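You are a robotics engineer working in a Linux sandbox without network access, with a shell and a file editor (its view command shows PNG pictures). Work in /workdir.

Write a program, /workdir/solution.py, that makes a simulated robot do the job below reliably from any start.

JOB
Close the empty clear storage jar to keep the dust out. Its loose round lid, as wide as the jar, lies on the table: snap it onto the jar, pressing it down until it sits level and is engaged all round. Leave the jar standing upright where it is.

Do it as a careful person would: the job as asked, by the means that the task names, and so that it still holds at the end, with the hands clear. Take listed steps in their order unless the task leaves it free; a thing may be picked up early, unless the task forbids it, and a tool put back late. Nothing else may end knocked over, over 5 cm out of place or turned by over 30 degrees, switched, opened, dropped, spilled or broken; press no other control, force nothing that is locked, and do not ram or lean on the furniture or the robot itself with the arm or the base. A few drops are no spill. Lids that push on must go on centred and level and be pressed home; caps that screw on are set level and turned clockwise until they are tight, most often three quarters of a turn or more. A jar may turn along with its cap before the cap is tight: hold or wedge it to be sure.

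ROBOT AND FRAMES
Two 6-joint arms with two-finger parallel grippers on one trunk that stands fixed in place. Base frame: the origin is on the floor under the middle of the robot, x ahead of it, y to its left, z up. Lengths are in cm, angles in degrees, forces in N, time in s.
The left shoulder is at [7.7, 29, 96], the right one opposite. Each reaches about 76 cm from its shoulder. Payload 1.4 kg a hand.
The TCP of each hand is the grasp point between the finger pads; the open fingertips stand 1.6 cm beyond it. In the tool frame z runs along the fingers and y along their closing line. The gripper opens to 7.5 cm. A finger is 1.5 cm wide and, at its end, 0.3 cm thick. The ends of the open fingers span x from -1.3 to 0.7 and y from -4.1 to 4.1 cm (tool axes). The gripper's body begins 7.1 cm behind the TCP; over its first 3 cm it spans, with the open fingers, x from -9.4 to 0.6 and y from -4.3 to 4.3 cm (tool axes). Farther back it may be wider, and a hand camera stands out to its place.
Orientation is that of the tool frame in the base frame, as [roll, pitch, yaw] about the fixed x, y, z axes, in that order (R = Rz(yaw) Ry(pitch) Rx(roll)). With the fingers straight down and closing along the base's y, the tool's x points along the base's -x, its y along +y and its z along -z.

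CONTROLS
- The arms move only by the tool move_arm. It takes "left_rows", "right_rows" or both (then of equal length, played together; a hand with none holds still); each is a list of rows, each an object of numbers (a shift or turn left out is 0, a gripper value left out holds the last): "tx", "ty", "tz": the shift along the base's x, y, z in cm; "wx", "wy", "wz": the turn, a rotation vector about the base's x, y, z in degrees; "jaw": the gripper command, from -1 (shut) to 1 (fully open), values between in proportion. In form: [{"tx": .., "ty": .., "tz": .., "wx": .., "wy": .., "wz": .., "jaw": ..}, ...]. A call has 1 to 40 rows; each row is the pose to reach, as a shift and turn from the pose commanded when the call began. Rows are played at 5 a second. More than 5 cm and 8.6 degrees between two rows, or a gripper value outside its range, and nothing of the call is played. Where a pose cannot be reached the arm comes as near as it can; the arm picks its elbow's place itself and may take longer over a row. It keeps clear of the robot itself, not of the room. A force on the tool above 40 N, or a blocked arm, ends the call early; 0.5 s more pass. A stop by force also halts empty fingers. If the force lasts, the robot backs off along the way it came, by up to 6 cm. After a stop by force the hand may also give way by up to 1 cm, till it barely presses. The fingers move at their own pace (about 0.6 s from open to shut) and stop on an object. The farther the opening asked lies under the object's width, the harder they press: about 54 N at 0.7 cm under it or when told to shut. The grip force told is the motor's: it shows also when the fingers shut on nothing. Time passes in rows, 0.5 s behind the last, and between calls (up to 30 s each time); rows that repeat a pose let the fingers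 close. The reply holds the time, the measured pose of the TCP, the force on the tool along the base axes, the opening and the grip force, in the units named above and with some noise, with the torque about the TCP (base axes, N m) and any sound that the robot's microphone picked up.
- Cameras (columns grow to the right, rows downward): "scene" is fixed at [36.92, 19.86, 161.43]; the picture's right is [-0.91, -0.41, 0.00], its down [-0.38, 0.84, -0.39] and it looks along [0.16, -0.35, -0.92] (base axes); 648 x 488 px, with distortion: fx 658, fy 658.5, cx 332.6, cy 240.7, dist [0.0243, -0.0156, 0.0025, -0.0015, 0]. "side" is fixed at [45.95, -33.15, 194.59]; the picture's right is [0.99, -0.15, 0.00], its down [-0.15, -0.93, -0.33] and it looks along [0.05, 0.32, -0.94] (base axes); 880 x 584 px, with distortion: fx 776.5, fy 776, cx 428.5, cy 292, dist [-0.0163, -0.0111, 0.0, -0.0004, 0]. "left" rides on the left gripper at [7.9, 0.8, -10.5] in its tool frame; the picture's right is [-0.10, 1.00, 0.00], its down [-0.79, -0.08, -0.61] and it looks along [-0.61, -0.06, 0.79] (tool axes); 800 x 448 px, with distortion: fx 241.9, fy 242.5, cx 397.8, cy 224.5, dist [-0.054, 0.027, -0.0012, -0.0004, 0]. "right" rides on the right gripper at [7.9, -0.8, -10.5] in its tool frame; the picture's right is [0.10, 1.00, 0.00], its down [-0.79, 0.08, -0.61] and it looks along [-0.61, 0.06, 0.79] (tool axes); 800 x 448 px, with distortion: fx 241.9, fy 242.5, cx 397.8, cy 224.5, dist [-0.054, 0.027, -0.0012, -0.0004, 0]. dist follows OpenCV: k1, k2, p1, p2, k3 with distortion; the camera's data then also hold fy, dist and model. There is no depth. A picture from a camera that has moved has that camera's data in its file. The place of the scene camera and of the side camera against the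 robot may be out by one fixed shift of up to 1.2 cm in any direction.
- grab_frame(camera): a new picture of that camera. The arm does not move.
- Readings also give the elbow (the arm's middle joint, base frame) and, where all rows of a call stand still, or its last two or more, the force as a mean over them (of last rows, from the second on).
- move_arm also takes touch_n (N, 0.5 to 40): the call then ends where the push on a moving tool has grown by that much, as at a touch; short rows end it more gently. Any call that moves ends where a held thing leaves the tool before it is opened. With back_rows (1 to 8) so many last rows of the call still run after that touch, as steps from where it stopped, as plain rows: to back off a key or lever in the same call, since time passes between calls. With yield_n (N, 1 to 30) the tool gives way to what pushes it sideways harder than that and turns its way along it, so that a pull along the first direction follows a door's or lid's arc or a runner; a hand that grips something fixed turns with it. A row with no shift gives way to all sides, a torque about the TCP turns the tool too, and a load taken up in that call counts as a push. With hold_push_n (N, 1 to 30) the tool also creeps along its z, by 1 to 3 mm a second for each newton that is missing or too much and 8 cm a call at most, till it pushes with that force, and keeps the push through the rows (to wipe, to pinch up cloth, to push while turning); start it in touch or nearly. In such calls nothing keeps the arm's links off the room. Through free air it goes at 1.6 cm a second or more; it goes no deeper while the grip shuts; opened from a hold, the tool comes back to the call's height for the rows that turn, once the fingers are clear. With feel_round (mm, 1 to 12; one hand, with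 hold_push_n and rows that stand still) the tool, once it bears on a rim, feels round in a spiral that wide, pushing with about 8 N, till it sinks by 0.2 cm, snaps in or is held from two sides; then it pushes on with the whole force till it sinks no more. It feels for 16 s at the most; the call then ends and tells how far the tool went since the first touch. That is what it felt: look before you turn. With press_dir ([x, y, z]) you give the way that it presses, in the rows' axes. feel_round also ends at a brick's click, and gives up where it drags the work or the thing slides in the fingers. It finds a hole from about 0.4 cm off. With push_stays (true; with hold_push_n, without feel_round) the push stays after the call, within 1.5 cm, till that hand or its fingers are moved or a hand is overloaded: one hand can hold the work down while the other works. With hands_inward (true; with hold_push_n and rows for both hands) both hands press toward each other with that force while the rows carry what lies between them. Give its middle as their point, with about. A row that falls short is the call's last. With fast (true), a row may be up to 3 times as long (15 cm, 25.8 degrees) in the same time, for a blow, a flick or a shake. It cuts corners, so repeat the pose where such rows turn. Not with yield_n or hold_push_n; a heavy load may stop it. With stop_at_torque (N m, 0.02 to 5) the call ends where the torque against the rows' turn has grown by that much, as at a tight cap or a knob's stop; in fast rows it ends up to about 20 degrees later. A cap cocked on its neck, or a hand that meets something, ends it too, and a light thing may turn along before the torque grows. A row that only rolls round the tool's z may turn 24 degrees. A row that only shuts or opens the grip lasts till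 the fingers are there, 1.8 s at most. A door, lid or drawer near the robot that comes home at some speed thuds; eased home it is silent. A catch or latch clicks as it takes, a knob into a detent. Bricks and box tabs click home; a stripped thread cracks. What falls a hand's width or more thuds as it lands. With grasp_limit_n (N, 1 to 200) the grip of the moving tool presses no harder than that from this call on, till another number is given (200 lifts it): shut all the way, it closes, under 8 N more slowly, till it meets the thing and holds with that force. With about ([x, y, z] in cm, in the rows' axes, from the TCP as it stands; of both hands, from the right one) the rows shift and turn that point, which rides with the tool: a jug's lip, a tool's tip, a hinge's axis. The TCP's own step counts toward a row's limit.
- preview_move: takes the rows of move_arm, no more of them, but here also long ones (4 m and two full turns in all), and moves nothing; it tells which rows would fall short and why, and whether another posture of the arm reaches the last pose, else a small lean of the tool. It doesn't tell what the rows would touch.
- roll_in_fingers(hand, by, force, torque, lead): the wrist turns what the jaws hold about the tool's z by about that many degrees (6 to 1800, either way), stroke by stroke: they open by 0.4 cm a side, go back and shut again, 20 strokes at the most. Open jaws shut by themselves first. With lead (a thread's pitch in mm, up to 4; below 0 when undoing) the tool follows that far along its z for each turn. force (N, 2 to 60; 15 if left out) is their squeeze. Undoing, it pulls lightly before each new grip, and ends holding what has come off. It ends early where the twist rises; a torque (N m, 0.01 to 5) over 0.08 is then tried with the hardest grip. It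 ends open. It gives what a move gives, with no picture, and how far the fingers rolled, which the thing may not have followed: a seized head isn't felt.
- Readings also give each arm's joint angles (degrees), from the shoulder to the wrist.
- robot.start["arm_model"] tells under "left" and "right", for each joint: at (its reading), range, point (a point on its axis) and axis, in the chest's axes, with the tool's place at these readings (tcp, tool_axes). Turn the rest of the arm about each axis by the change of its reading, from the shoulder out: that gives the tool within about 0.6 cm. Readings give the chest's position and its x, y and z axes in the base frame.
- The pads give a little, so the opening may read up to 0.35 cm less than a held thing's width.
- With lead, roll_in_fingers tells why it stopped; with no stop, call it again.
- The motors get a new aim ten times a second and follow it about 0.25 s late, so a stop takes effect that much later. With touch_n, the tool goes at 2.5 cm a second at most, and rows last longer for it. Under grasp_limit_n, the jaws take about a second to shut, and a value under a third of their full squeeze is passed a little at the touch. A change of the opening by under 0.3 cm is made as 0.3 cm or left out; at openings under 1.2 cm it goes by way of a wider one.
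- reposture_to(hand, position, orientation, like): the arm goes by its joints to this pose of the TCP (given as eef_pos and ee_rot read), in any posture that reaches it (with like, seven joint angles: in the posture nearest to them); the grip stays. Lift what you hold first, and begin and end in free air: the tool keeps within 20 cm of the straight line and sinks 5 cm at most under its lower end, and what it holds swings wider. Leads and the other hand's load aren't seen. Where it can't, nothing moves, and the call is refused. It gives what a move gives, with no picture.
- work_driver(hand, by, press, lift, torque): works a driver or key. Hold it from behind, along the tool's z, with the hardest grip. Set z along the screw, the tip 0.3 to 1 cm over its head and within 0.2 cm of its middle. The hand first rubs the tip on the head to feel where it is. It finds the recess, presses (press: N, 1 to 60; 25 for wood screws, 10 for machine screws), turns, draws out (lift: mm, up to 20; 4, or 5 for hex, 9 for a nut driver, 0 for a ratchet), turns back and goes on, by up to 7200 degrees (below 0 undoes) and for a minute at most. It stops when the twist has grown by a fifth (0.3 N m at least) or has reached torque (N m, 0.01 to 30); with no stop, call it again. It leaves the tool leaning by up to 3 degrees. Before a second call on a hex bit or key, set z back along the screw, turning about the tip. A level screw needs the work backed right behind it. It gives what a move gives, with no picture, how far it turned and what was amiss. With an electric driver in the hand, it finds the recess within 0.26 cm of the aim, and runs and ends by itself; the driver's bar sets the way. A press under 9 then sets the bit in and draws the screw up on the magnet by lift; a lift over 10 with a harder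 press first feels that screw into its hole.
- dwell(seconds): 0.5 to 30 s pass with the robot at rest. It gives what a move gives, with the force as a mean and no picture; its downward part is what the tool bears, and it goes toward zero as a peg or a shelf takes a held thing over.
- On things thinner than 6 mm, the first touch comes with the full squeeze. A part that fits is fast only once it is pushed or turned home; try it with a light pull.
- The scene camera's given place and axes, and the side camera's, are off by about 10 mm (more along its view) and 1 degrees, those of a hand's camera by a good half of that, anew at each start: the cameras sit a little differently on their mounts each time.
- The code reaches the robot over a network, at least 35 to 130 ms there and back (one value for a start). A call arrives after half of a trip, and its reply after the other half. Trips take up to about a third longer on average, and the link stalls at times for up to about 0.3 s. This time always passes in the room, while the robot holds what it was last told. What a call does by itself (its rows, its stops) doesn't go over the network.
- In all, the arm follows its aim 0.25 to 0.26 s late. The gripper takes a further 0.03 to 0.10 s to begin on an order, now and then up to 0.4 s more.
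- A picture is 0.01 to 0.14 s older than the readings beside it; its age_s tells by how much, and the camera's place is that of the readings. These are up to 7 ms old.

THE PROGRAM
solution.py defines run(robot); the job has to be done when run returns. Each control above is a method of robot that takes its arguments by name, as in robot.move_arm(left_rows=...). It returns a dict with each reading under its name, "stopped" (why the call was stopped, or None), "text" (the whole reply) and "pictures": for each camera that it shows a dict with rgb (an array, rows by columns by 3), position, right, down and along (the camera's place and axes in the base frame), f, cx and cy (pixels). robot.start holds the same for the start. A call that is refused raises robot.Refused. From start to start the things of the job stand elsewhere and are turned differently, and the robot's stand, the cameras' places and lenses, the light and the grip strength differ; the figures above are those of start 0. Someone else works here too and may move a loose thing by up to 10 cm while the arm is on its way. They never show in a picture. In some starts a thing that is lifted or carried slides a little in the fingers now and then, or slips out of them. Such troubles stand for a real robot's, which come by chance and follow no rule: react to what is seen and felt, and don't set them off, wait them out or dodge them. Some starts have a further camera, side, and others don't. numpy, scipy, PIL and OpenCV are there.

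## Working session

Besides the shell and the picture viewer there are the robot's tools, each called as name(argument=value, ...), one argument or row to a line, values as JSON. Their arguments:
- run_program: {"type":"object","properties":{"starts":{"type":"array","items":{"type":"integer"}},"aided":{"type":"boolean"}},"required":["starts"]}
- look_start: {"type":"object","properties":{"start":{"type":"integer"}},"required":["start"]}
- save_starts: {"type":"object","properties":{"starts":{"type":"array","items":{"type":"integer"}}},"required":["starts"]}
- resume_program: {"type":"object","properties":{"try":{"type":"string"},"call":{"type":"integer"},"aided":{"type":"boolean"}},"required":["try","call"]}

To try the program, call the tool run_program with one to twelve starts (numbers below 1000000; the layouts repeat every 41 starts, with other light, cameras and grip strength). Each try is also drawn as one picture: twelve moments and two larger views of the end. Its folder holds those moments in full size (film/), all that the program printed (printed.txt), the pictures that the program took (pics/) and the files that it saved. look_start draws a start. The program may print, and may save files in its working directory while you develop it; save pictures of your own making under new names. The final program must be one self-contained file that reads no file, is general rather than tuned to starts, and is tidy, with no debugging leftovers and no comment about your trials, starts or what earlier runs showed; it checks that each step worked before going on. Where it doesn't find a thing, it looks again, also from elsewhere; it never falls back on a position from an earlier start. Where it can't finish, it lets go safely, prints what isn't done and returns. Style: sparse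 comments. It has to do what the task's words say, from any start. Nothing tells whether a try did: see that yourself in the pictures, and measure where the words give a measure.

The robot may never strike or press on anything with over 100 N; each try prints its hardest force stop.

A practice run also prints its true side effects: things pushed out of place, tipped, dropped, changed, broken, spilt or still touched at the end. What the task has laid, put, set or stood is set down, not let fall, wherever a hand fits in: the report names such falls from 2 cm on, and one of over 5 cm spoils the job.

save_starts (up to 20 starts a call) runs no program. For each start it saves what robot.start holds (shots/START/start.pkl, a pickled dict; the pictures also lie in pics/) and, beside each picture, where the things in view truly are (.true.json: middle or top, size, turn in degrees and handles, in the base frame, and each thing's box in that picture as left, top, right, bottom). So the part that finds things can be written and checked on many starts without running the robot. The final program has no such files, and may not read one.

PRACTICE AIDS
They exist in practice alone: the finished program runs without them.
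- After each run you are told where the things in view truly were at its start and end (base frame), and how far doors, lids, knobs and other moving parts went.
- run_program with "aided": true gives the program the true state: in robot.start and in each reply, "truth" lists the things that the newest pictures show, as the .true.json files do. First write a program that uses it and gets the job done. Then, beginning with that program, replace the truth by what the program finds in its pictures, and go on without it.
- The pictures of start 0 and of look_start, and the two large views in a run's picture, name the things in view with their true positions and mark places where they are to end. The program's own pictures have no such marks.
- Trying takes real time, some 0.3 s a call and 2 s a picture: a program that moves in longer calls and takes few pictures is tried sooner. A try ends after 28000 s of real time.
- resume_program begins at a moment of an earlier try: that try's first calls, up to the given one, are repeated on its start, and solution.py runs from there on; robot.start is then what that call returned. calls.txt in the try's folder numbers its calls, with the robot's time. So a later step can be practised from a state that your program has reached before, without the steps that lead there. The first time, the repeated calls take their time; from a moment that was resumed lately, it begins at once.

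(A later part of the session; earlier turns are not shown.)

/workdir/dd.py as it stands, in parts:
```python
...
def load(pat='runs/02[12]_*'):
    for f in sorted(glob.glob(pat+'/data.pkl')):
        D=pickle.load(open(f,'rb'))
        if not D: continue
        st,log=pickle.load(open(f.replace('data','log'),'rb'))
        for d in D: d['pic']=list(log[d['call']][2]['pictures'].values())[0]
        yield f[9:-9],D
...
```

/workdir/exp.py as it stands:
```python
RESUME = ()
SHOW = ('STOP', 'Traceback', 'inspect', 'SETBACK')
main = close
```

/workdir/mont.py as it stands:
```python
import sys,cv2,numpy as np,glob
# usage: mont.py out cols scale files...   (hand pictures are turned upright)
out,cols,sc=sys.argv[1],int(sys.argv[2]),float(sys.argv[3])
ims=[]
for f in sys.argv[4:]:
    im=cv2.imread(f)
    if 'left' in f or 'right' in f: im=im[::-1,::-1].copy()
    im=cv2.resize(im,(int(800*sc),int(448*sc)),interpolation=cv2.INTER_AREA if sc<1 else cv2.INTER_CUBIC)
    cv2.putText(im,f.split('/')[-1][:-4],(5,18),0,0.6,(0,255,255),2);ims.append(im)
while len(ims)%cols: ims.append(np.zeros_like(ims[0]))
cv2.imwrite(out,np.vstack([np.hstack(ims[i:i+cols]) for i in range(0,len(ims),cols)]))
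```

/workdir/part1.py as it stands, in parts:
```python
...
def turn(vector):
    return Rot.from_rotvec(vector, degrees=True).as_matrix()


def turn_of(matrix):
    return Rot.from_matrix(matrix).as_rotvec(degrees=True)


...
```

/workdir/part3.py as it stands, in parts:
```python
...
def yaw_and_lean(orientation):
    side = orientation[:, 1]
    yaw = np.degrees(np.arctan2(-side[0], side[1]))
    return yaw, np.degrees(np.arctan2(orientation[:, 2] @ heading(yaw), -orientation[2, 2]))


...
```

run_program(
  starts=[53,69,70,7,30,74,80,75],
  aided=true,
)

```text
start 53: the program ran to its end; ended at 172 s after 71 calls; force stops 0; side effects: none; picture: runs/028_start53/film.png
truly, at the start (base frame, cm): glass storage jar middle [73.8, 20.4, 79.7], turned 86.0 degrees
truly, at the end (base frame, cm): glass storage jar middle [73.8, 20.4, 79.7], turned 86.0 degrees; lid middle [73.8, 20.4, 85.8], turned -61.0 degrees
truly, parts that move: temperature dial turns from 0 (shut) to 270 (open) degrees: 0 at the start, 0 to 0 on the way, 0 at the end; volume shaft turns from 0 (shut) to 300 (open) degrees: 0 at the start, 0 to 0 on the way, 0 at the end
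The lid is snapped on and sits level.
[62] inspect [ 0.96 -0.16  0.24] [ 0.44 -0.05] 0.90
[69] inspect [ 0.13 -0.04  0.24] [ 0.24 -0.18] 0.93

start 69: the program ran to its end; ended at 169 s after 71 calls; force stops 0; side effects: none; picture: runs/028_start69/film.png
truly, at the start (base frame, cm): glass storage jar middle [69.3, 24.6, 79.7], turned 83.0 degrees
truly, at the end (base frame, cm): glass storage jar middle [69.3, 24.6, 79.7], turned 83.0 degrees; lid middle [69.4, 24.6, 85.8], turned -62.0 degrees
truly, parts that move: temperature dial turns from 0 (shut) to 270 (open) degrees: 0 at the start, 0 to 0 on the way, 0 at the end; volume shaft turns from 0 (shut) to 300 (open) degrees: 0 at the start, 0 to 0 on the way, 0 at the end
The lid is snapped on and sits level.
[62] inspect [-0.01 -0.12 -0.14] [ 0.33 -0.47] 0.91
[69] inspect [ 0.1  -0.02 -0.09] [ 0.08 -0.38] 0.86

start 70: the program ran to its end; ended at 176 s after 74 calls; force stops 0; side effects: none; picture: runs/028_start70/film.png
truly, at the start (base frame, cm): glass storage jar middle [60.4, 16.0, 79.7], turned 111.0 degrees; lid middle [64.0, -10.0, 74.9], turned -90.0 degrees
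truly, at the end (base frame, cm): glass storage jar middle [60.5, 16.0, 79.7], turned 112.0 degrees; lid middle [60.5, 16.0, 85.7], turned -63.0 degrees
truly, parts that move: temperature dial turns from 0 (shut) to 270 (open) degrees: 0 at the start, 0 to 0 on the way, 0 at the end
The lid is snapped on and sits level.
[65] inspect [ 0.17 -0.03 -0.13] [ 0.45 -0.31] 0.90
[72] inspect [-0.09 -0.07 -0.27] [ 0.43 -0.5 ] 0.95

start 7: the program ran to its end; ended at 114 s after 52 calls; force stops 0; side effects: none; picture: runs/028_start7/film.png
truly, at the start (base frame, cm): glass storage jar middle [57.5, 11.2, 79.7], turned -164.0 degrees; lid middle [64.0, -10.0, 74.9], turned -90.0 degrees
truly, at the end (base frame, cm): glass storage jar middle [57.5, 11.2, 79.7], turned -164.0 degrees; lid middle [57.6, 11.3, 85.8], turned -71.0 degrees
truly, parts that move: temperature dial turns from 0 (shut) to 270 (open) degrees: 0 at the start, 0 to 0 on the way, 0 at the end
The lid is snapped on and sits level.
[43] inspect [0.23 0.13 0.37] [ 0.44 -0.67] 0.92
[50] inspect [-0.01 -0.05  0.4 ] [ 0.19 -0.48] 0.91

start 30: the program ran to its end; ended at 105 s after 47 calls; force stops 0; side effects: none; picture: runs/028_start30/film.png
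truly, at the start (base frame, cm): glass storage jar middle [53.9, 13.5, 79.7], turned -13.0 degrees; lid middle [59.0, -5.0, 74.9], turned -90.0 degrees
truly, at the end (base frame, cm): glass storage jar middle [54.1, 13.6, 79.7], turned -13.0 degrees; lid middle [54.1, 13.6, 85.7], turned -71.0 degrees
truly, parts that move: temperature dial turns from 0 (shut) to 270 (open) degrees: 0 at the start, 0 to 0 on the way, 0 at the end
The lid is snapped on and sits level.
[38] inspect [ 0.06 -0.16  0.27] [-0.21  0.1 ] 0.98
[45] inspect [-0.02  0.01  0.18] [-0.33  0.2 ] 0.97

start 74: the program ran to its end; ended at 166 s after 73 calls; force stops 0; side effects: none; picture: runs/028_start74/film.png
truly, at the start (base frame, cm): glass storage jar middle [75.1, 6.1, 79.7], turned 22.0 degrees; lid middle [64.0, -10.0, 74.9], turned -90.0 degrees
truly, at the end (base frame, cm): glass storage jar middle [75.1, 6.1, 79.7], turned 22.0 degrees
truly, parts that move: temperature dial turns from 0 (shut) to 270 (open) degrees: 0 at the start, 0 to 0 on the way, 0 at the end; meter range dial turns from 0 (shut) to 180 (open) degrees: 0 at the start, 0 to 0 on the way, 0 at the end
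The lid is snapped on and sits level.
[64] inspect [ 0.17 -0.13 -0.11] [-0.69  0.72] 0.88
[71] inspect [-0.32 -0.02 -0.05] [-0.16  0.81] 0.85

start 80: the program ran to its end; ended at 179 s after 72 calls; force stops 0; side effects: none; picture: runs/028_start80/film.png
truly, at the start (base frame, cm): glass storage jar middle [68.6, 3.6, 79.7], turned 21.0 degrees; lid middle [64.0, -10.0, 74.9], turned -90.0 degrees
truly, at the end (base frame, cm): glass storage jar middle [68.6, 3.6, 79.7], turned 21.0 degrees
truly, parts that move: temperature dial turns from 0 (shut) to 270 (open) degrees: 0 at the start, 0 to 0 on the way, 0 at the end; meter range dial turns from 0 (shut) to 180 (open) degrees: 0 at the start, 0 to 0 on the way, 0 at the end
The lid is snapped on and sits level.
[63] inspect [ 0.1  -0.05 -0.09] [-0.33  0.36] 0.85
[70] inspect [ 0.04 -0.08 -0.22] [-0.4   0.15] 0.90

start 75: the program ran to its end; ended at 163 s after 69 calls; force stops 0; side effects: none; picture: runs/028_start75/film.png
truly, at the start (base frame, cm): glass storage jar middle [62.3, 24.1, 79.7], turned -15.0 degrees; lid middle [64.0, -10.0, 74.9], turned -90.0 degrees
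truly, at the end (base frame, cm): glass storage jar middle [62.3, 24.1, 79.7], turned -15.0 degrees; lid middle [62.3, 24.1, 85.7], turned -62.0 degrees
truly, parts that move: temperature dial turns from 0 (shut) to 270 (open) degrees: 0 at the start, 0 to 0 on the way, 0 at the end; volume shaft turns from 0 (shut) to 300 (open) degrees: 0 at the start, 0 to 0 on the way, 0 at the end
The lid is snapped on and sits level.
[60] inspect [ 0.06 -0.07 -0.45] [ 0.71 -1.19] 0.91
[67] inspect [-0.07  0.04 -0.55] [ 0.87 -1.16] 0.93
```

```bash
cd /workdir; cut -c1-165 runs/028_start53/notes.txt; grep -h "set down" runs/028*/notes.txt | tr '\n' ' '; echo; grep -h "jar from" runs/028*/notes.txt | cut -c18-140; grep -h "T held\|HEARD\| press" runs/028*/notes.txt | cut -c1-100 | paste - - -; python e8.py '028_*'
```

```text
[2]    lid [68.93 -9.68 71.49] 1.00
[2]    jar [73.1 20.9 74. ] 0.78
[2]    lid [ 68.43 -10.45  72.16] 0.74
[2]    jar [74.3 20.1 74. ] 0.80
[2] survey [69.17 -9.71 75.78] [73.7 20.5 74. ]
[2] routes [(11.0, 'right', 'left', (array([65.17,  0.  , 75.78]), np.float64(44.5)))]
[6] see_lid right [70.11 -9.56 74.38] [-0.03  0.02  1.  ] 0.81
[6] jar from lid [72.   22.   72.08] 0.67 [73.7 20.5 74. ] [73.8, 20.4, 79.7] [69.0, -10.0, 74.9]
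[6] routes [(6.0, 'right', 'left', (array([64.99,  0.  , 75.78]), np.float64(44.5)))]
[8] calibrate right [-0.15  0.39 -0.1 ] 0.88
[8] see_lid right [68.84 -9.13 74.58] [0.01 0.01 1.  ] 0.81
[8] jar from lid [72.3  22.3  72.97] 0.62 [72. 22. 74.] [73.8, 20.4, 79.7] [69.0, -10.0, 74.9]
[10] see_lid right [69.38 -9.56 75.4 ] [0.   0.01 1.  ] 0.91
[12] see_lid right [69.42 -9.61 75.54] [-0.01 -0.    1.  ] 0.88
[15] see_lid right [69.3  -9.7  75.48] [0.01 0.   1.  ] 0.83
[17] at grasp [0.01 0.   0.1 ] lean 46.00 skew [-2.22  0.36  1.61]
[18] width 6.85
[20] held [0.11 0.04 0.36] [-0.71 -0.   -0.71] 0.72
[22] held [ 0.06 -0.01  0.46] [-0.71 -0.   -0.7 ] 0.72
[23] set down [ 0.16 -0.07  0.17]
[24] set down [ 0.05 -0.11  0.06]
[27] see_lid right [65.13  0.02 75.65] [-0.   -0.01  1.  ] 0.93
[31] calibrate left [-0.03  0.07  0.48] 0.47
[31] see_lid left [66.73 -3.8  77.69] [-0.1   0.08  0.99] 0.87
[31] jar from lid [72.2  20.   73.48] 0.67 [72.3 22.3 74. ] [73.8, 20.4, 79.7] [64.7, -0.7, 74.9]
[33] see_lid left [62.97 -0.86 76.12] [-0.01 -0.03  1.  ] 0.92
[35] see_lid left [63.16 -1.32 76.19] [-0.01  0.    1.  ] 0.92
[37] see_lid left [63.15 -1.41 76.13] [-0.  0.  1.] 0.87
[39] at grasp [0.01 0.04 0.12] lean 41.00 skew [-0.79  7.4  -0.44]
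[40] width 6.85
[42] held [-0.1  -0.04  0.53] [-0.65  0.   -0.76] 0.82
[45] held [-0.09 -0.02  0.46] [-0.66  0.01 -0.75] 0.91
[45] find_jar [71.   20.6  74.29] 0.75 [71.57 20.5  85.79] 7.30
[47] held [-0.11 -0.04  0.49] [-0.66  0.01 -0.75] 0.88
[47] see_jar [71.68 20.54 85.79] 8.90
[47]    check err [ 0.12 -0.05  0.02] tilt 6.01 6 lean 47.15
[47] veer 0.39
[49] held [-0.08 -0.04  0.47] [-0.66  0.01 -0.76] 0.82
[49] see_jar [71.73 20.54 85.79] 5.30
[49]    check err [ 0.02 -0.07 -0.02] tilt 17.55 18 lean 58.47
[54] held [-0.09 -0.03  0.48] [-0.66  0.01 -0.75] 0.91
[54] see_jar [71.78 20.55 85.79] 5.30
[54]    check err [ 0.07  0.03 -0.  ] tilt 17.70 18 lean 58.71
[58]    T held lid-rim [-0.4   0.    1.25] tilt 19 jar [73.9, 20.4, 79.7] 0
[62] inspect [ 0.96 -0.16  0.24] [ 0.44 -0.05] 0.90
[62]    T  lid-rim [0.   0.   0.35] tilt 0 jar [73.8, 20.4, 79.7] 0
[65] HEARD snap
[65] press [ 0.04 -0.15  0.19] 14
[69] inspect [ 0.13 -0.04  0.24] [ 0.24 -0.18] 0.93
[69]    T  lid-rim [0.   0.   0.35] tilt 0 jar [73.8, 20.4, 79.7] 0
[23] set down [ 0.16 -0.07  0.17] [24] set down [ 0.05 -0.11  0.06] [23] set down [ 0.37 -0.    0.1 ] [24] set down [ 0.39 -0.   -0.02] [26] set down [-0.01 -0.07  0.2 ] [27] set down [-0.13 -0.17  0.02] [22] set down [ 0.05 -0.13 -0.02] [23] set down [-0.02 -0.17 -0.12] [22] set down [0.15 0.03 0.07] [23] set down [-0.01 -0.07 -0.12] [24] set down [ 0.11 -0.05  0.06] [25] set down [-0.04 -0.03 -0.09] 
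[52.   14.05 73.52] 0.78 [54.5  13.75 74.  ] [53.9, 13.5, 79.7] [59.0, -5.0, 74.9]
[52.6  14.65 73.2 ] 0.75 [52.   14.05 74.  ] [53.9, 13.5, 79.7] [59.0, -5.0, 74.9]
[72.   22.   72.08] 0.67 [73.7 20.5 74. ] [73.8, 20.4, 79.7] [69.0, -10.0, 74.9]
[72.3  22.3  72.97] 0.62 [72. 22. 74.] [73.8, 20.4, 79.7] [69.0, -10.0, 74.9]
 [72.2  20.   73.48] 0.67 [72.3 22.3 74. ] [73.8, 20.4, 79.7] [64.7, -0.7, 74.9]
[71.05 24.7  72.48] 0.64 [70.65 23.4  74.  ] [69.3, 24.6, 79.7] [69.0, -10.0, 74.9]
[70.65 24.7  72.93] 0.61 [71.05 24.7  74.  ] [69.3, 24.6, 79.7] [69.0, -10.0, 74.9]
[70.85 26.   73.19] 0.59 [70.65 24.7  74.  ] [69.3, 24.6, 79.7] [69.0, -10.0, 74.9]
 [68.35 24.4  73.29] 0.71 [70.85 26.   74.  ] [69.3, 24.6, 79.7] [66.3, -0.3, 74.9]
[55.6  11.4  73.38] 0.70 [57.7 11.  74. ] [57.5, 11.2, 79.7] [64.0, -10.0, 74.9]
[56.5  12.   72.91] 0.58 [55.6 11.4 74. ] [57.5, 11.2, 79.7] [64.0, -10.0, 74.9]
[59.85 16.2  73.83] 0.59 [58.35 18.9  74.  ] [60.4, 16.0, 79.7] [64.0, -10.0, 74.9]
 [61.35 17.   72.04] 0.79 [59.85 16.2  74.  ] [60.4, 16.0, 79.7] [64.0, -10.0, 74.9]
 [62.25 16.7  72.57] 0.67 [61.35 17.   74.  ] [60.4, 16.0, 79.7] [64.0, -10.0, 74.9]
 [60.05 16.1  73.22] 0.70 [62.25 16.7  74.  ] [60.4, 16.0, 79.7] [59.3, -4.5, 74.9]
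[75.2   6.55 72.82] 0.63 [74.5   5.55 74.  ] [75.1, 6.1, 79.7] [64.0, -10.0, 74.9]
[76.1   6.45 72.96] 0.45 [75.2   6.55 74.  ] [75.1, 6.1, 79.7] [64.0, -10.0, 74.9]
 [73.3   5.55 73.38] 0.49 [75.2   6.55 74.  ] [75.1, 6.1, 79.7] [59.1, -10.2, 74.9]
[61.6  25.35 73.08] 0.71 [61.8  25.45 74.  ] [62.3, 24.1, 79.7] [64.0, -10.0, 74.9]
[60.9  23.95 73.  ] 0.68 [61.6  25.35 74.  ] [62.3, 24.1, 79.7] [64.0, -10.0, 74.9]
 [63.8  24.85 72.65] 0.47 [60.9  23.95 74.  ] [62.3, 24.1, 79.7] [59.9, -8.3, 74.9]
[70.25  5.6  71.94] 0.74 [67.25  2.8  74.  ] [68.6, 3.6, 79.7] [64.0, -10.0, 74.9]
[69.65  3.9  72.42] 0.42 [70.25  5.6  74.  ] [68.6, 3.6, 79.7] [64.0, -10.0, 74.9]
 [69.85  5.4  72.76] 0.54 [70.25  5.6  74.  ] [68.6, 3.6, 79.7] [60.6, -6.2, 74.9]
[34]    T held lid-rim [-0.1  -0.2   1.35] tilt 19 jar [54.1, 13.6, 79.7] 0	[41] press [-0.02 -0.14  0.57] 14	[42] HEARD snap
[58]    T held lid-rim [-0.4   0.    1.25] tilt 19 jar [73.9, 20.4, 79.7] 0	[65] HEARD snap	[65] press [ 0.04 -0.15  0.19] 14
[58]    T held lid-rim [-0.4   0.1   1.25] tilt 18 jar [69.4, 24.6, 79.7] 0	[65] press [0.3  0.1  0.55] 14	[66] HEARD snap
[39]    T held lid-rim [-0.1  -0.1   1.05] tilt 15 jar [57.5, 11.2, 79.8] 1	[46] HEARD snap	[46] press [ 0.05 -0.08  0.76] 14
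[61]    T held lid-rim [-0.4   0.    1.35] tilt 19 jar [60.5, 16.0, 79.7] 0	[68] press [-0.11  0.06  0.49] 14	[69] HEARD snap
[60]    T held lid-rim [-0.3   0.1   1.05] tilt 16 jar [75.1, 6.1, 79.8] 0	[67] HEARD snap	[67] press [0.03 0.15 0.3 ] 14
[56]    T held lid-rim [-0.4   0.1   1.25] tilt 19 jar [62.3, 24.1, 79.7] 0	[63] press [ 0.01 -0.04  0.59] 14	[64] HEARD snap
[59]    T held lid-rim [-0.1   0.    1.25] tilt 17 jar [68.6, 3.6, 79.7] 0	[66] press [-0.03  0.05  1.09] 14	[67] HEARD snap
028_start53 24 dev [1.52 0.78 2.56] q0 [76. 43. 15.] cmd [76.9 44.  18. ] got [75.7 42.9 15.9] 10 []
028_start69 24 dev [1.69 0.84 2.7 ] q0 [77. 43. 13.] cmd [77.9 43.5 15.3] got [76.3 43.5 11.5] 10 []
028_start70 27 dev [1.28 0.58 1.74] q0 [67. 57. 23.] cmd [67.9 57.9 24.4] got [66.7 57.3 22.9] 10 []
028_start74 23 dev [1.4  0.49 1.71] q0 [59. 71. 15.] cmd [60.2 71.9 17.2] got [59.  71.3 15.4] 10 []
028_start75 23 dev [1.42 0.57 1.9 ] q0 [56. 76.  5.] cmd [57.7 77.2  7.6] got [56.6 76.4  5.7] 10 []
028_start80 25 dev [1.3  0.64 1.85] q0 [68. 55. 23.] cmd [68.8 55.5 24.5] got [67.5 55.  22.8] 10 []
0 25 0 
25 28 0 
28 32 0 
32 40 44 [0.4  0.89 1.52]
40 60 137 [0.28 0.61 3.3 ]
60 180 182 [0.2  0.45 2.44]
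```

```bash
cd /workdir && python mk_kin.py runs/028_start53 runs/028_start7 runs/028_start30 runs/028_start75 >/dev/null; cat > e14.py <<'EOF'
import pickle,numpy as np,solution as S,sys
K=pickle.load(open('kin.pkl','rb'))
for run in sys.argv[1:]:
    print(run)
    for d in K[run]:
        tool=d['R']@d['skew'];yaw=np.degrees(np.arctan2(*(d['p']-d['base'])[1::-1]));Y=S.turn([0,0,-yaw])
        e=d['true']-(d['p']+tool@(d['local']-0.89*d['normal']))
        if d['side']==K[run][-1]['side']: print(' ',d['side'][0],d['tag'][0],'q',np.round(d['q']).astype(int),'lean %.0f'%S.yaw_and_lean(tool)[1],'z %.0f'%d['p'][2],'skew',S.turn_of(d['skew']).round(1),'e',Y@e,'local',d['local'].round(1))
EOF
python e14.py 028_start53 028_start7; ls runs/028_start53/pics/*left.png | sed -n 2,5p | xargs python mont.py m.png 2 1
```

```text
028_start53
  l t q [29 51 48 60 94  9] lean 15 z 90 skew [-2.1  6.8  0.9] e [1.31 1.9  0.53] local [-11.   -3.1  18.5]
  l t q [29 60 56 16 87  0] lean 41 z 83 skew [-0.9  6.6 -0.4] e [ 1.3   1.19 -0.38] local [2.  1.  6.9]
  l t q [29 69 47 17 89  0] lean 40 z 79 skew [-0.8  7.1 -0.4] e [ 1.29  1.3  -0.26] local [0.9 0.1 3.2]
  l t q [29 73 42 18 89  0] lean 41 z 78 skew [-0.8  7.4 -0.4] e [ 1.12  1.37 -0.28] local [ 0.6 -0.1  2. ]
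  l h q [29 70 46 17 89  0] lean 40 z 79 skew [-0.8  7.4 -0.4] e [ 1.4   1.26 -0.33] local [-0.1 -0.   0.5]
  l h q [ 8 27 87 11 89 -1] lean 47 z 95 skew [-0.8  7.4 -0.4] e [ 2.27  0.2  -0.25] local [-0.1 -0.   0.5]
  l h q [ 8 51 55 20 90 -1] lean 47 z 92 skew [-0.8  7.4 -0.4] e [ 2.    0.21 -0.36] local [-0.1 -0.   0.5]
  l h q [ 8 52 67 -4 89 -1] lean 58 z 90 skew [-1.1  7.4 -0.7] e [ 2.05  0.23 -0.32] local [-0.1 -0.   0.5]
  l h q [ 8 52 67 -5 89 -1] lean 59 z 89 skew [-1.1  7.4 -0.7] e [ 1.95  0.11 -0.34] local [-0.1 -0.   0.5]
028_start7
  r t q [19 20 88 39 90  0] lean 28 z 96 skew [ 1.2  5.9 -0.8] e [ 2.66 -0.07  0.63] local [-4.   0.7 25.4]
  r t q [18 29 84 39 89  0] lean 21 z 91 skew [ 0.3  6.1 -0.4] e [ 1.49 -0.36  1.1 ] local [-8.4  0.1 20.6]
  r t q [19 52 72 15 90  0] lean 36 z 82 skew [ 0.8  5.6 -0.8] e [ 1.37 -0.79  0.08] local [1.2 0.6 6.7]
  r t q [19 60 65 14 89  1] lean 36 z 79 skew [ 0.7  5.4 -0.7] e [ 1.34 -0.91 -0.11] local [0.7 0.1 2.7]
  r t q [20 62 61 15 89  1] lean 36 z 78 skew [ 0.6  5.4 -0.6] e [ 1.32 -0.92 -0.11] local [ 0.8 -0.   1.8]
  r h q [20 60 64 16 89  1] lean 35 z 79 skew [ 0.6  5.4 -0.6] e [ 1.3  -0.87 -0.18] local [-0.   0.   0.3]
  r h q [39 24 92 12 90  0] lean 47 z 95 skew [ 0.6  5.4 -0.6] e [ 1.02 -1.4  -0.37] local [-0.  -0.   0.3]
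  r h q [39 47 61 19 90  0] lean 47 z 92 skew [ 0.6  5.4 -0.6] e [ 0.99 -1.46 -0.52] local [-0.   0.   0.3]
  r h q [40 52 62  8 91  1] lean 53 z 90 skew [-0.4  5.4 -1.4] e [ 0.89 -1.51 -0.54] local [-0.  -0.   0.3]
  r h q [40 52 64  5 91  1] lean 54 z 89 skew [-0.4  5.4 -1.4] e [ 0.88 -1.58 -0.62] local [-0.  -0.   0.3]
  r h q [40 52 63  5 91  1] lean 53 z 89 skew [-0.4  5.4 -1.4] e [ 0.98 -1.53 -0.48] local [ 0.  -0.   0.2]
```

View /workdir/m.png

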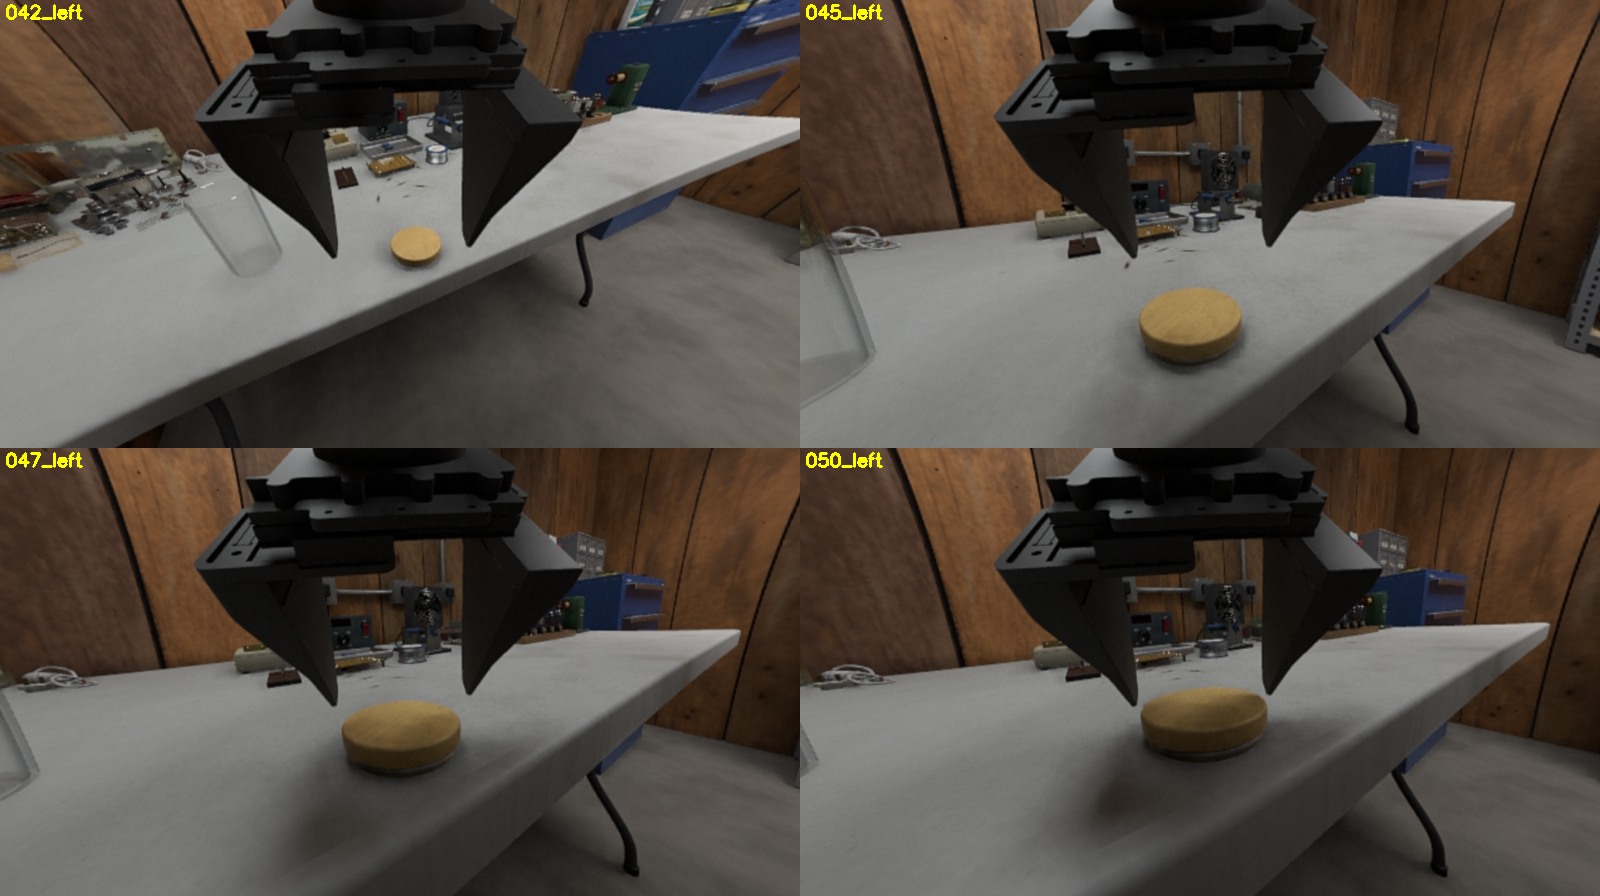

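```bash
cd /workdir && cat build.sh && wc -l part1.py part2.py part3.py dev.py exp.py && cat part1.py
```

```text
cat part1.py part2.py part3.py dev.py exp.py > solution.py
  342 part1.py
  210 part2.py
  486 part3.py
   50 dev.py
    3 exp.py
 1091 total
"""Snap the loose lid onto the storage jar. Lengths in cm, angles in degrees."""
import contextlib
import re

import cv2
import numpy as np
from scipy.ndimage import gaussian_filter, gaussian_filter1d, map_coordinates, minimum_filter1d
from scipy.optimize import least_squares
from scipy.spatial.transform import Rotation as Rot

TABLE = 74.0
RADIUS = 3.5
JAR_HEIGHT = 11.5
DISC, PLUG, PLUG_RADIUS = 1.03, 0.75, 3.2
UP = np.array([0.0, 0.0, 1.0])
WORKSPACE = np.array([66.0, 5.0, TABLE])
WOOD = 0.085
WALL_EDGE = RADIUS + 0.022  # where the wall's blurred edge shows


def unit(v):
    return v / np.linalg.norm(v, axis=-1, keepdims=True)


def turn(vector):
    return Rot.from_rotvec(vector, degrees=True).as_matrix()


def turn_of(matrix):
    return Rot.from_matrix(matrix).as_rotvec(degrees=True)


def angle(a, b):
    return np.degrees(np.arccos(np.clip(a @ b, -1, 1)))


def apart(a, b):
    return np.linalg.norm((np.asarray(a) - b)[..., :2], axis=-1)


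def basis(normal):
    first = unit(np.cross(normal, [0.31, 0.95, 0.02]))
    return np.c_[first, np.cross(normal, first), normal]


def radial(a):
    return np.stack([np.cos(a), np.sin(a), np.zeros_like(a)], -1)


def grid(middle, half, step):
    x, y = (np.arange(-h, h + step / 2, step) for h in np.broadcast_to(half, 2))
    return middle + np.stack(np.meshgrid(x, y, [0.0], indexing="ij"), -1).reshape(-1, 3)


def sample(image, uv):
    return map_coordinates(image, [uv[..., 1], uv[..., 0]], order=1, mode="nearest")


def slopes(image, uv, across, offsets, half_length=2):
    """The image's slope along lines across an outline, each averaged over a short piece of the outline."""
    line = uv[:, None] + offsets[:, None] * across[:, None]
    along = (across[:, ::-1] * [1, -1])[:, None]
    profiles = np.mean([sample(image, line + k * along) for k in range(-half_length, half_length + 1)], 0)
    return gaussian_filter1d(profiles, 3.0, order=1) / (offsets[1] - offsets[0])


def peaks(profiles, offsets):
    i = np.clip(profiles.argmax(1), 1, len(offsets) - 2)
    a, b, c = (profiles[np.arange(len(i)), i + k] for k in (-1, 0, 1))
    shift = np.clip(0.5 * (a - c) / np.minimum(a - 2 * b + c, -1e-6), -1, 1)
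    return offsets[i] + shift * (offsets[1] - offsets[0]), b


class View:
    """A picture with its camera."""

    def __init__(self, picture):
        self.rgb = picture["rgb"].astype(np.float32)
        self.grey = self.rgb.mean(2)
        self.K = np.array([[picture["f"], 0, picture["cx"]],
                           [0, picture.get("fy", picture["f"]), picture["cy"]], [0, 0, 1.0]])
        self.dist = np.array(picture.get("dist", np.zeros(5)), float)
        self.pos = np.array(picture["position"], float)
        self.axes = Rot.from_matrix(np.c_[picture["right"], picture["down"], picture["along"]]).as_matrix()
        self.table = self.table_colour()
        balanced = self.rgb * (self.table.mean() / self.table)
        self.yellow = balanced @ np.array([-0.7, 1.7, -1], np.float32)
        self.wood = cv2.GaussianBlur(self.yellow / (self.grey + 20), (0, 0), 1.0)
        self.relative = cv2.GaussianBlur(self.rgb, (0, 0), 1.0) / self.table
        self.bare = ((self.relative.min(2) > 0.5) & (np.ptp(self.relative, axis=2) < 0.18)).astype(np.float32)

    def table_colour(self):
        points = grid(WORKSPACE + [6, 0, 0], (16, 28), 1.0)
        uv = self.project(points)
        uv = uv[self.inside(uv) & ((points - self.pos) @ self.axes[:, 2] > 3)].astype(int)
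        colours = self.rgb[uv[:, 1], uv[:, 0]] if len(uv) > 50 else self.rgb[::8, ::8].reshape(-1, 3)
        neutral = np.ptp(colours, axis=1) < 0.25 * colours.max(1)
        colours = colours[neutral] if neutral.sum() > 20 else colours
        darkest = colours.min(1)
        low, high = np.percentile(darkest, [70, 92])
        return np.median(colours[(darkest >= low) & (darkest <= high)], 0) + 1

    def project(self, points):
        q = (np.asarray(points) - self.pos) @ self.axes
        depth = np.maximum(q[..., 2], 1e-3)
        x, y = q[..., 0] / depth, q[..., 1] / depth
        k1, k2, p1, p2, k3 = self.dist
        r2 = np.minimum(x * x + y * y, 6)
        gain = 1 + r2 * (k1 + r2 * (k2 + r2 * k3))
        u = x * gain + 2 * p1 * x * y + p2 * (r2 + 2 * x * x)
        v = y * gain + p1 * (r2 + 2 * y * y) + 2 * p2 * x * y
        return np.stack([self.K[0, 0] * u + self.K[0, 2], self.K[1, 1] * v + self.K[1, 2]], -1)

    def rays(self, uv):
        uv = np.array(uv, float).reshape(-1, 1, 2)
        flat = cv2.undistortPointsIter(uv, self.K, self.dist, None, None, (3, 30, 1e-9)).reshape(-1, 2)
        return unit(np.c_[flat, np.ones(len(flat))]) @ self.axes.T

    def inside(self, uv, border=3):
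        size = np.array(self.grey.shape[::-1])
        return ((uv >= border) & (uv <= size - 1 - border)).all(-1)

    def edges(self, points, tangents, outward):
        """Pixels of outline points and the outline's normals there."""
        uv = self.project(points)
        along = unit(self.project(points + 0.01 * tangents) - uv + 1e-9)
        normal = np.stack([along[..., 1], -along[..., 0]], -1)
        side = ((self.project(points + 0.01 * outward) - uv) * normal).sum(-1, keepdims=True)
        return uv, normal * np.sign(side)


def lid_outline(eye):
    """Edges of the lid's wooden disc in its own frame: points, tangents, outward ways, and which lie within the wood."""
    bevel = 0.06
    ring = radial(np.linspace(0, 2 * np.pi, 120, endpoint=False))
    tangent = np.cross(UP, ring)
    parts = []
    for height, sign in ((-bevel, 1), (bevel - DISC, -1)):
        points = ring * (RADIUS - bevel) + UP * height
        out = unit(np.cross(tangent, eye - points))
        out *= np.sign(out[:, 2:] * sign)
        seen = (out * ring).sum(1) > 0 if sign > 0 else ring @ eye > RADIUS
        parts.append(((points + bevel * out)[seen], tangent[seen], out[seen], np.zeros(seen.sum(), bool)))
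    if unit(eye)[2] > 0.3:
        seen = ring @ eye > RADIUS + 0.15 * np.linalg.norm(eye)
        points = ring[seen] * (RADIUS - 0.02) - 0.02 * UP
        parts.append((points, tangent[seen], 0 * points - UP, np.ones(seen.sum(), bool)))
    spread = np.arccos(min(1, RADIUS / np.hypot(*eye[:2])))
    heights = np.linspace(0.2 - DISC, -0.2, 8)[:, None]
    for out in radial(np.arctan2(eye[1], eye[0]) + np.array([-spread, spread])):
        parts.append((out * RADIUS + UP * heights, UP + 0 * heights, out + 0 * heights, np.zeros(8, bool)))
    return [np.concatenate(part) for part in zip(*parts)]


def fit_lid(view, top, normal, widths=(), tilt_spread=10.0):
    """Middle of the lid's top face, its normal, and the share of its outline that was found.
    The outline is drawn to the wood's border within each of the widths (px), then to the nearest edges."""
    expected, share = normal, 0.0
    for width in (*widths, 3, 2.5, 2):
        B = basis(normal)
        points, tangents, outward, inner = lid_outline((view.pos - top) @ B)
        uv, across = view.edges(top + points @ B.T, tangents @ B.T, outward @ B.T)
        offsets = np.arange(-width - 3, width + 3.01, 0.25)
        if width > 3:
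            wood = sample(view.wood, uv[:, None] + offsets[:, None] * across[:, None])
            level = max(WOOD, 0.5 * np.percentile(wood[:, :12], 60))
            shift = offsets[np.clip(wood - level, -0.07, 0.05).cumsum(1).argmax(1)]
            ok = ~inner
        else:
            paler, darker = (-slopes(image, uv, across, offsets) for image in (view.yellow, view.grey))
            outer = paler + np.minimum(0.4 * np.abs(darker), 1.5 * np.maximum(paler, 0))
            shift, strength = peaks(np.where(inner[:, None], darker, outer)[:, 12:-12], offsets[12:-12])
            ok = strength > 1.5
        ok &= (np.abs(shift) < width - 0.2) & view.inside(uv)
        if ok.sum() < 20:
            return top, normal, 0.0
        found = (uv + shift[:, None] * across)[ok]

        def errors(x):
            moved = Rot.from_rotvec(B[:, :2] @ x[3:]).as_matrix() @ B
            off = ((view.project(top + x[:3] + points[ok] @ moved.T) - found) * across[ok]).sum(1)
            return np.r_[off, (moved[:, 2] - expected) / np.radians(tilt_spread)]

        x = least_squares(errors, np.zeros(5), loss="cauchy", f_scale=max(0.4, width / 5), max_nfev=30).x
        gap = max(2, 0.17 * view.K[0, 0] / np.linalg.norm(top - view.pos))
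        within, beyond = (sample(view.wood, found + k * gap * across[ok]) for k in (-1, 1))
        share = ((inner[ok] | (beyond < 0.8 * within)) & (np.abs(errors(x)[:-3]) < 0.9)).sum() / len(points)
        top, normal = top + x[:3], Rot.from_rotvec(B[:, :2] @ x[3:]).apply(normal)
    return top, normal, share


def follow_lid(view, top, normal):
    """The best fit of a lid that is expected about there."""
    return max((fit_lid(view, top, normal, widths) for widths in ((), (6, 4), (14, 9, 5))), key=lambda fit: fit[2])


def jar_outline(eye, feet, count=14):
    """Edges of upright jars at these feet: points, tangents and the ways to their brighter sides.
    In equal parts: the two sides, the far rim, the near rim, the bottom."""
    to_eye = eye - feet
    facing = np.arctan2(to_eye[:, 1], to_eye[:, 0])[:, None]
    spread = np.arccos(np.minimum(0.99, RADIUS / np.hypot(to_eye[:, 0], to_eye[:, 1])))[:, None]
    t = np.linspace(-1, 1, count)
    one = np.ones(count)
    angles = np.hstack([facing - spread * one, facing + spread * one, facing + np.pi + 0.9 * (np.pi - spread) * t,
                        facing + 0.8 * spread * t, facing + 0.8 * spread * t])
    wall = JAR_HEIGHT * (0.52 + 0.45 * t)
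    heights = np.r_[wall, wall, JAR_HEIGHT * one, JAR_HEIGHT * one, 0.15 * one]
    radii = RADIUS - np.repeat([0, 0, 0.05, 0.1, 0.15], count)
    part = np.repeat(np.arange(5), count)[:, None]
    out = radial(angles)
    points = feet[:, None] + out * radii[:, None] + UP * heights[:, None]
    return points, np.where(part < 2, UP, np.cross(UP, out)), np.where(part == 3, -out, out)


def jar_scores(view, feet, blur):
    """How well the picture's gradients follow each jar's outline, per part (0 to 1)."""
    image = cv2.GaussianBlur(np.log(view.grey + 12), (0, 0), blur)
    gx, gy = (cv2.Sobel(image, cv2.CV_32F, *d, ksize=1) / 2 for d in ((1, 0), (0, 1)))
    uv, across = view.edges(*jar_outline(view.pos, feet))
    at = (uv + 0.5 * blur * across).astype(np.float32)
    gx, gy = (cv2.remap(g, at, None, cv2.INTER_LINEAR) for g in (gx, gy))
    along = gx * across[..., 0] + gy * across[..., 1]
    sideways = gx * across[..., 1] - gy * across[..., 0]
    agree = along / np.sqrt(along ** 2 + 9 * sideways ** 2 + (0.005 / blur) ** 2)
    agree = np.where(np.abs(along) * blur < 0.09, agree, 0.3 * agree)
    return (agree * view.inside(uv)).reshape(len(feet), 5, -1).mean(2)


def search_jar(view, middle, half):
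    """Best place for the jar's foot within half of middle, and its score."""
    weights = np.array([0.28, 0.28, 0.16, 0.1, 0.18])
    pixel = np.linalg.norm(middle + 6 * UP - view.pos) / view.K[0, 0]
    feet = grid(middle, half, 0.4)
    floor = view.project(feet[:, None] + 2.5 * radial(np.arange(8) * np.pi / 4))
    feet = feet[view.inside(view.project(feet + 6 * UP)) & (sample(view.bare, floor).mean(1) > 0.7)]
    if not len(feet):
        return middle, 0.0
    scores = jar_scores(view, feet, max(1.0, 0.25 / pixel)) @ weights
    best = []
    for _ in range(5):
        foot = feet[scores.argmax()]
        scores[apart(feet, foot) < 1.5] = -1
        near = grid(foot, 0.5, 0.1)
        fine = jar_scores(view, near, max(1.0, 0.12 / pixel)) @ weights
        best.append((near[fine.argmax()], fine.max()))
    return max(best, key=lambda b: b[1])


def wood_blobs(view):
    wood = ((view.wood > WOOD) & (view.relative[..., 0] > np.maximum(0.22, view.relative[..., 1]))).astype(np.uint8)
    count, labels, stats, _ = cv2.connectedComponentsWithStats(cv2.morphologyEx(wood, cv2.MORPH_OPEN, np.ones((3, 3))))
    return [np.argwhere(labels == k)[:, ::-1] for k in range(1, count) if 120 < stats[k, 4] < 40000]


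def search_lid(view, middle, reach, tilt_spread=10.0):
    """The lid that lies within reach of middle and about as high: top, normal and share of its outline."""
    best = (middle, UP, 0.0)
    for blob in wood_blobs(view):
        rays = view.rays(blob[::max(1, len(blob) // 600)])
        way = unit(rays.mean(0))
        width = np.ptp(rays @ unit(np.cross(way, UP)))
        guess = view.pos + way * 2 * RADIUS / width + 0.5 * UP
        slack = 0.15 * np.linalg.norm(guess - view.pos) + 2
        if apart(guess, middle) < reach + slack and abs(guess[2] - middle[2]) < slack:
            widths = np.maximum(width * view.K[0, 0] * np.array([0.14, 0.08, 0.04]), [6, 4, 3.5])
            top, normal, share = fit_lid(view, guess, UP, np.round(widths * 4) / 4, tilt_spread)
            misfit = (view.pos - top) @ normal - (view.pos - middle)[2]
            if share > best[2] and apart(top, middle) < reach and abs(misfit) < slack:
                best = top, normal, share
    return best


def open_table(view, foot):
    """Mask of the bare table that is joined to the place round foot, with no edge between."""
    shade = cv2.GaussianBlur(np.log(view.grey + 12), (0, 0), 2.0)
    even = (np.hypot(*np.gradient(shade)) < 0.015) & (view.bare > 0)
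    labels = cv2.connectedComponents(even.astype(np.uint8), connectivity=4)[1]
    ring = view.project(foot + 6.5 * radial(np.linspace(0, 2 * np.pi, 48)))
    columns, rows = ring[view.inside(ring)].astype(int).T
    around = labels[rows, columns]
    if not around.any():
        return np.zeros_like(shade)
    label = np.bincount(around[around > 0]).argmax()
    table = (labels == label) & (shade > np.median(shade[rows, columns][around == label]) - 0.33)
    return cv2.morphologyEx(table.astype(np.float32), cv2.MORPH_CLOSE, np.ones((15, 15)))


def wall_edge(view, rim, side, reach):
    """Rays along one side of the jar. Seen edge-on, the glass turns whatever is behind it toward grey."""
    eye = view.pos - rim
    out = radial(np.arctan2(eye[1], eye[0]) + side * np.arccos(RADIUS / np.hypot(*eye[:2])))
    heights, offsets = np.arange(-10.5, -0.5, 0.1), np.arange(-reach - 0.7, reach + 0.7, 0.025)
    uv = view.project(rim + heights[:, None, None] * UP + (RADIUS + offsets)[:, None] * out)
    strip = np.stack([sample(view.rgb[..., c], uv) for c in range(3)], -1) / view.table / np.sqrt(3)
    strip = gaussian_filter(strip, (1.5, 1.5, 0))
    inner, outer, beyond = (np.roll(strip, -k, 1) for k in (-5, 5, 13))
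    steepness = (eye[2] - heights) / np.hypot(*eye[:2])
    grey = np.interp(steepness, [0, 0.3], [0.28, 0.56])[:, None, None] / np.sqrt(3)
    step, expected = inner - outer, 0.55 * (grey - outer)
    size, misfit, unrest = (np.linalg.norm(v, axis=2) for v in (step, step - expected, beyond - outer))
    evidence = view.inside(uv) * np.clip(np.minimum(size - misfit, 0.15) - unrest, -0.03, 1)
    rows, middle = np.arange(len(heights)), np.arange(28, len(offsets) - 28)
    shears = np.round(np.linspace(-1, 1, 9)[:, None] * (heights + 5.5) * 1.3).astype(int)
    sums = np.array([evidence[rows[:, None], middle + shear[:, None]].sum(0) for shear in shears])
    slant, place = np.unravel_index(sums.argmax(), sums.shape)
    line, near = middle[place] + shears[slant], np.arange(-5, 6)
    rise = gaussian_filter1d(strip, 1.0, axis=1, order=1)[rows[:, None], line[:, None] + near]
    at = offsets[line] + 0.025 * peaks(-(rise * expected[rows, line, None]).sum(2), near)[0]
    return unit(heights[:, None] * UP + (RADIUS + at)[:, None] * out - eye)[evidence[rows, line] > 0.025]


def fit_jar(view, rim, reach):
    """Middle of the jar's rim at the given height, and the length of wall found on the poorer side."""
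    sides = [wall_edge(view, rim, side, reach) for side in (-1, 1)]
    if min(map(len, sides)) < 5:
        return rim, 0.0
    rays = np.concatenate(sides)

    def errors(x):
        across = unit(np.cross(rays, [x[2], x[3], 1]))
        off = np.abs(across @ (rim + [x[0], x[1], 0] - view.pos)) - WALL_EDGE
        return np.r_[off / 0.1, np.degrees(x[2:]) / 0.7]

    x = least_squares(errors, np.zeros(4), loss="soft_l1").x
    good = np.abs(errors(x)[:-2]) < 0.6
    return rim + [x[0], x[1], 0], 0.1 * min(good[:len(sides[0])].sum(), good[len(sides[0]):].sum())


def fingertips(view, guesses):
    """Pixel of each fingertip; the fingers are dark against the table and point up in the picture."""
    grey = cv2.GaussianBlur(view.grey, (0, 0), 0.5)
    tips = []
    for x, y in guesses.astype(int) - [35, 30]:
        patch = grey[y:y + 75, x:x + 70]
        dark = cv2.resize(patch, None, fx=4, fy=4) < np.percentile(patch, [3, 60]).mean()
        labels = cv2.connectedComponents(cv2.morphologyEx(dark.astype(np.uint8), cv2.MORPH_OPEN, np.ones((5, 5))))[1]
        finger = np.bincount(labels[-1][labels[-1] > 0], minlength=1).argmax()
        rows, columns = np.nonzero(labels == finger)
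        end = rows < rows.min() + 12
        tips.append([x + (columns[end].mean() + 0.5) / 4 - 0.5, y + rows.min() / 4 - 0.5])
    return np.array(tips)
```

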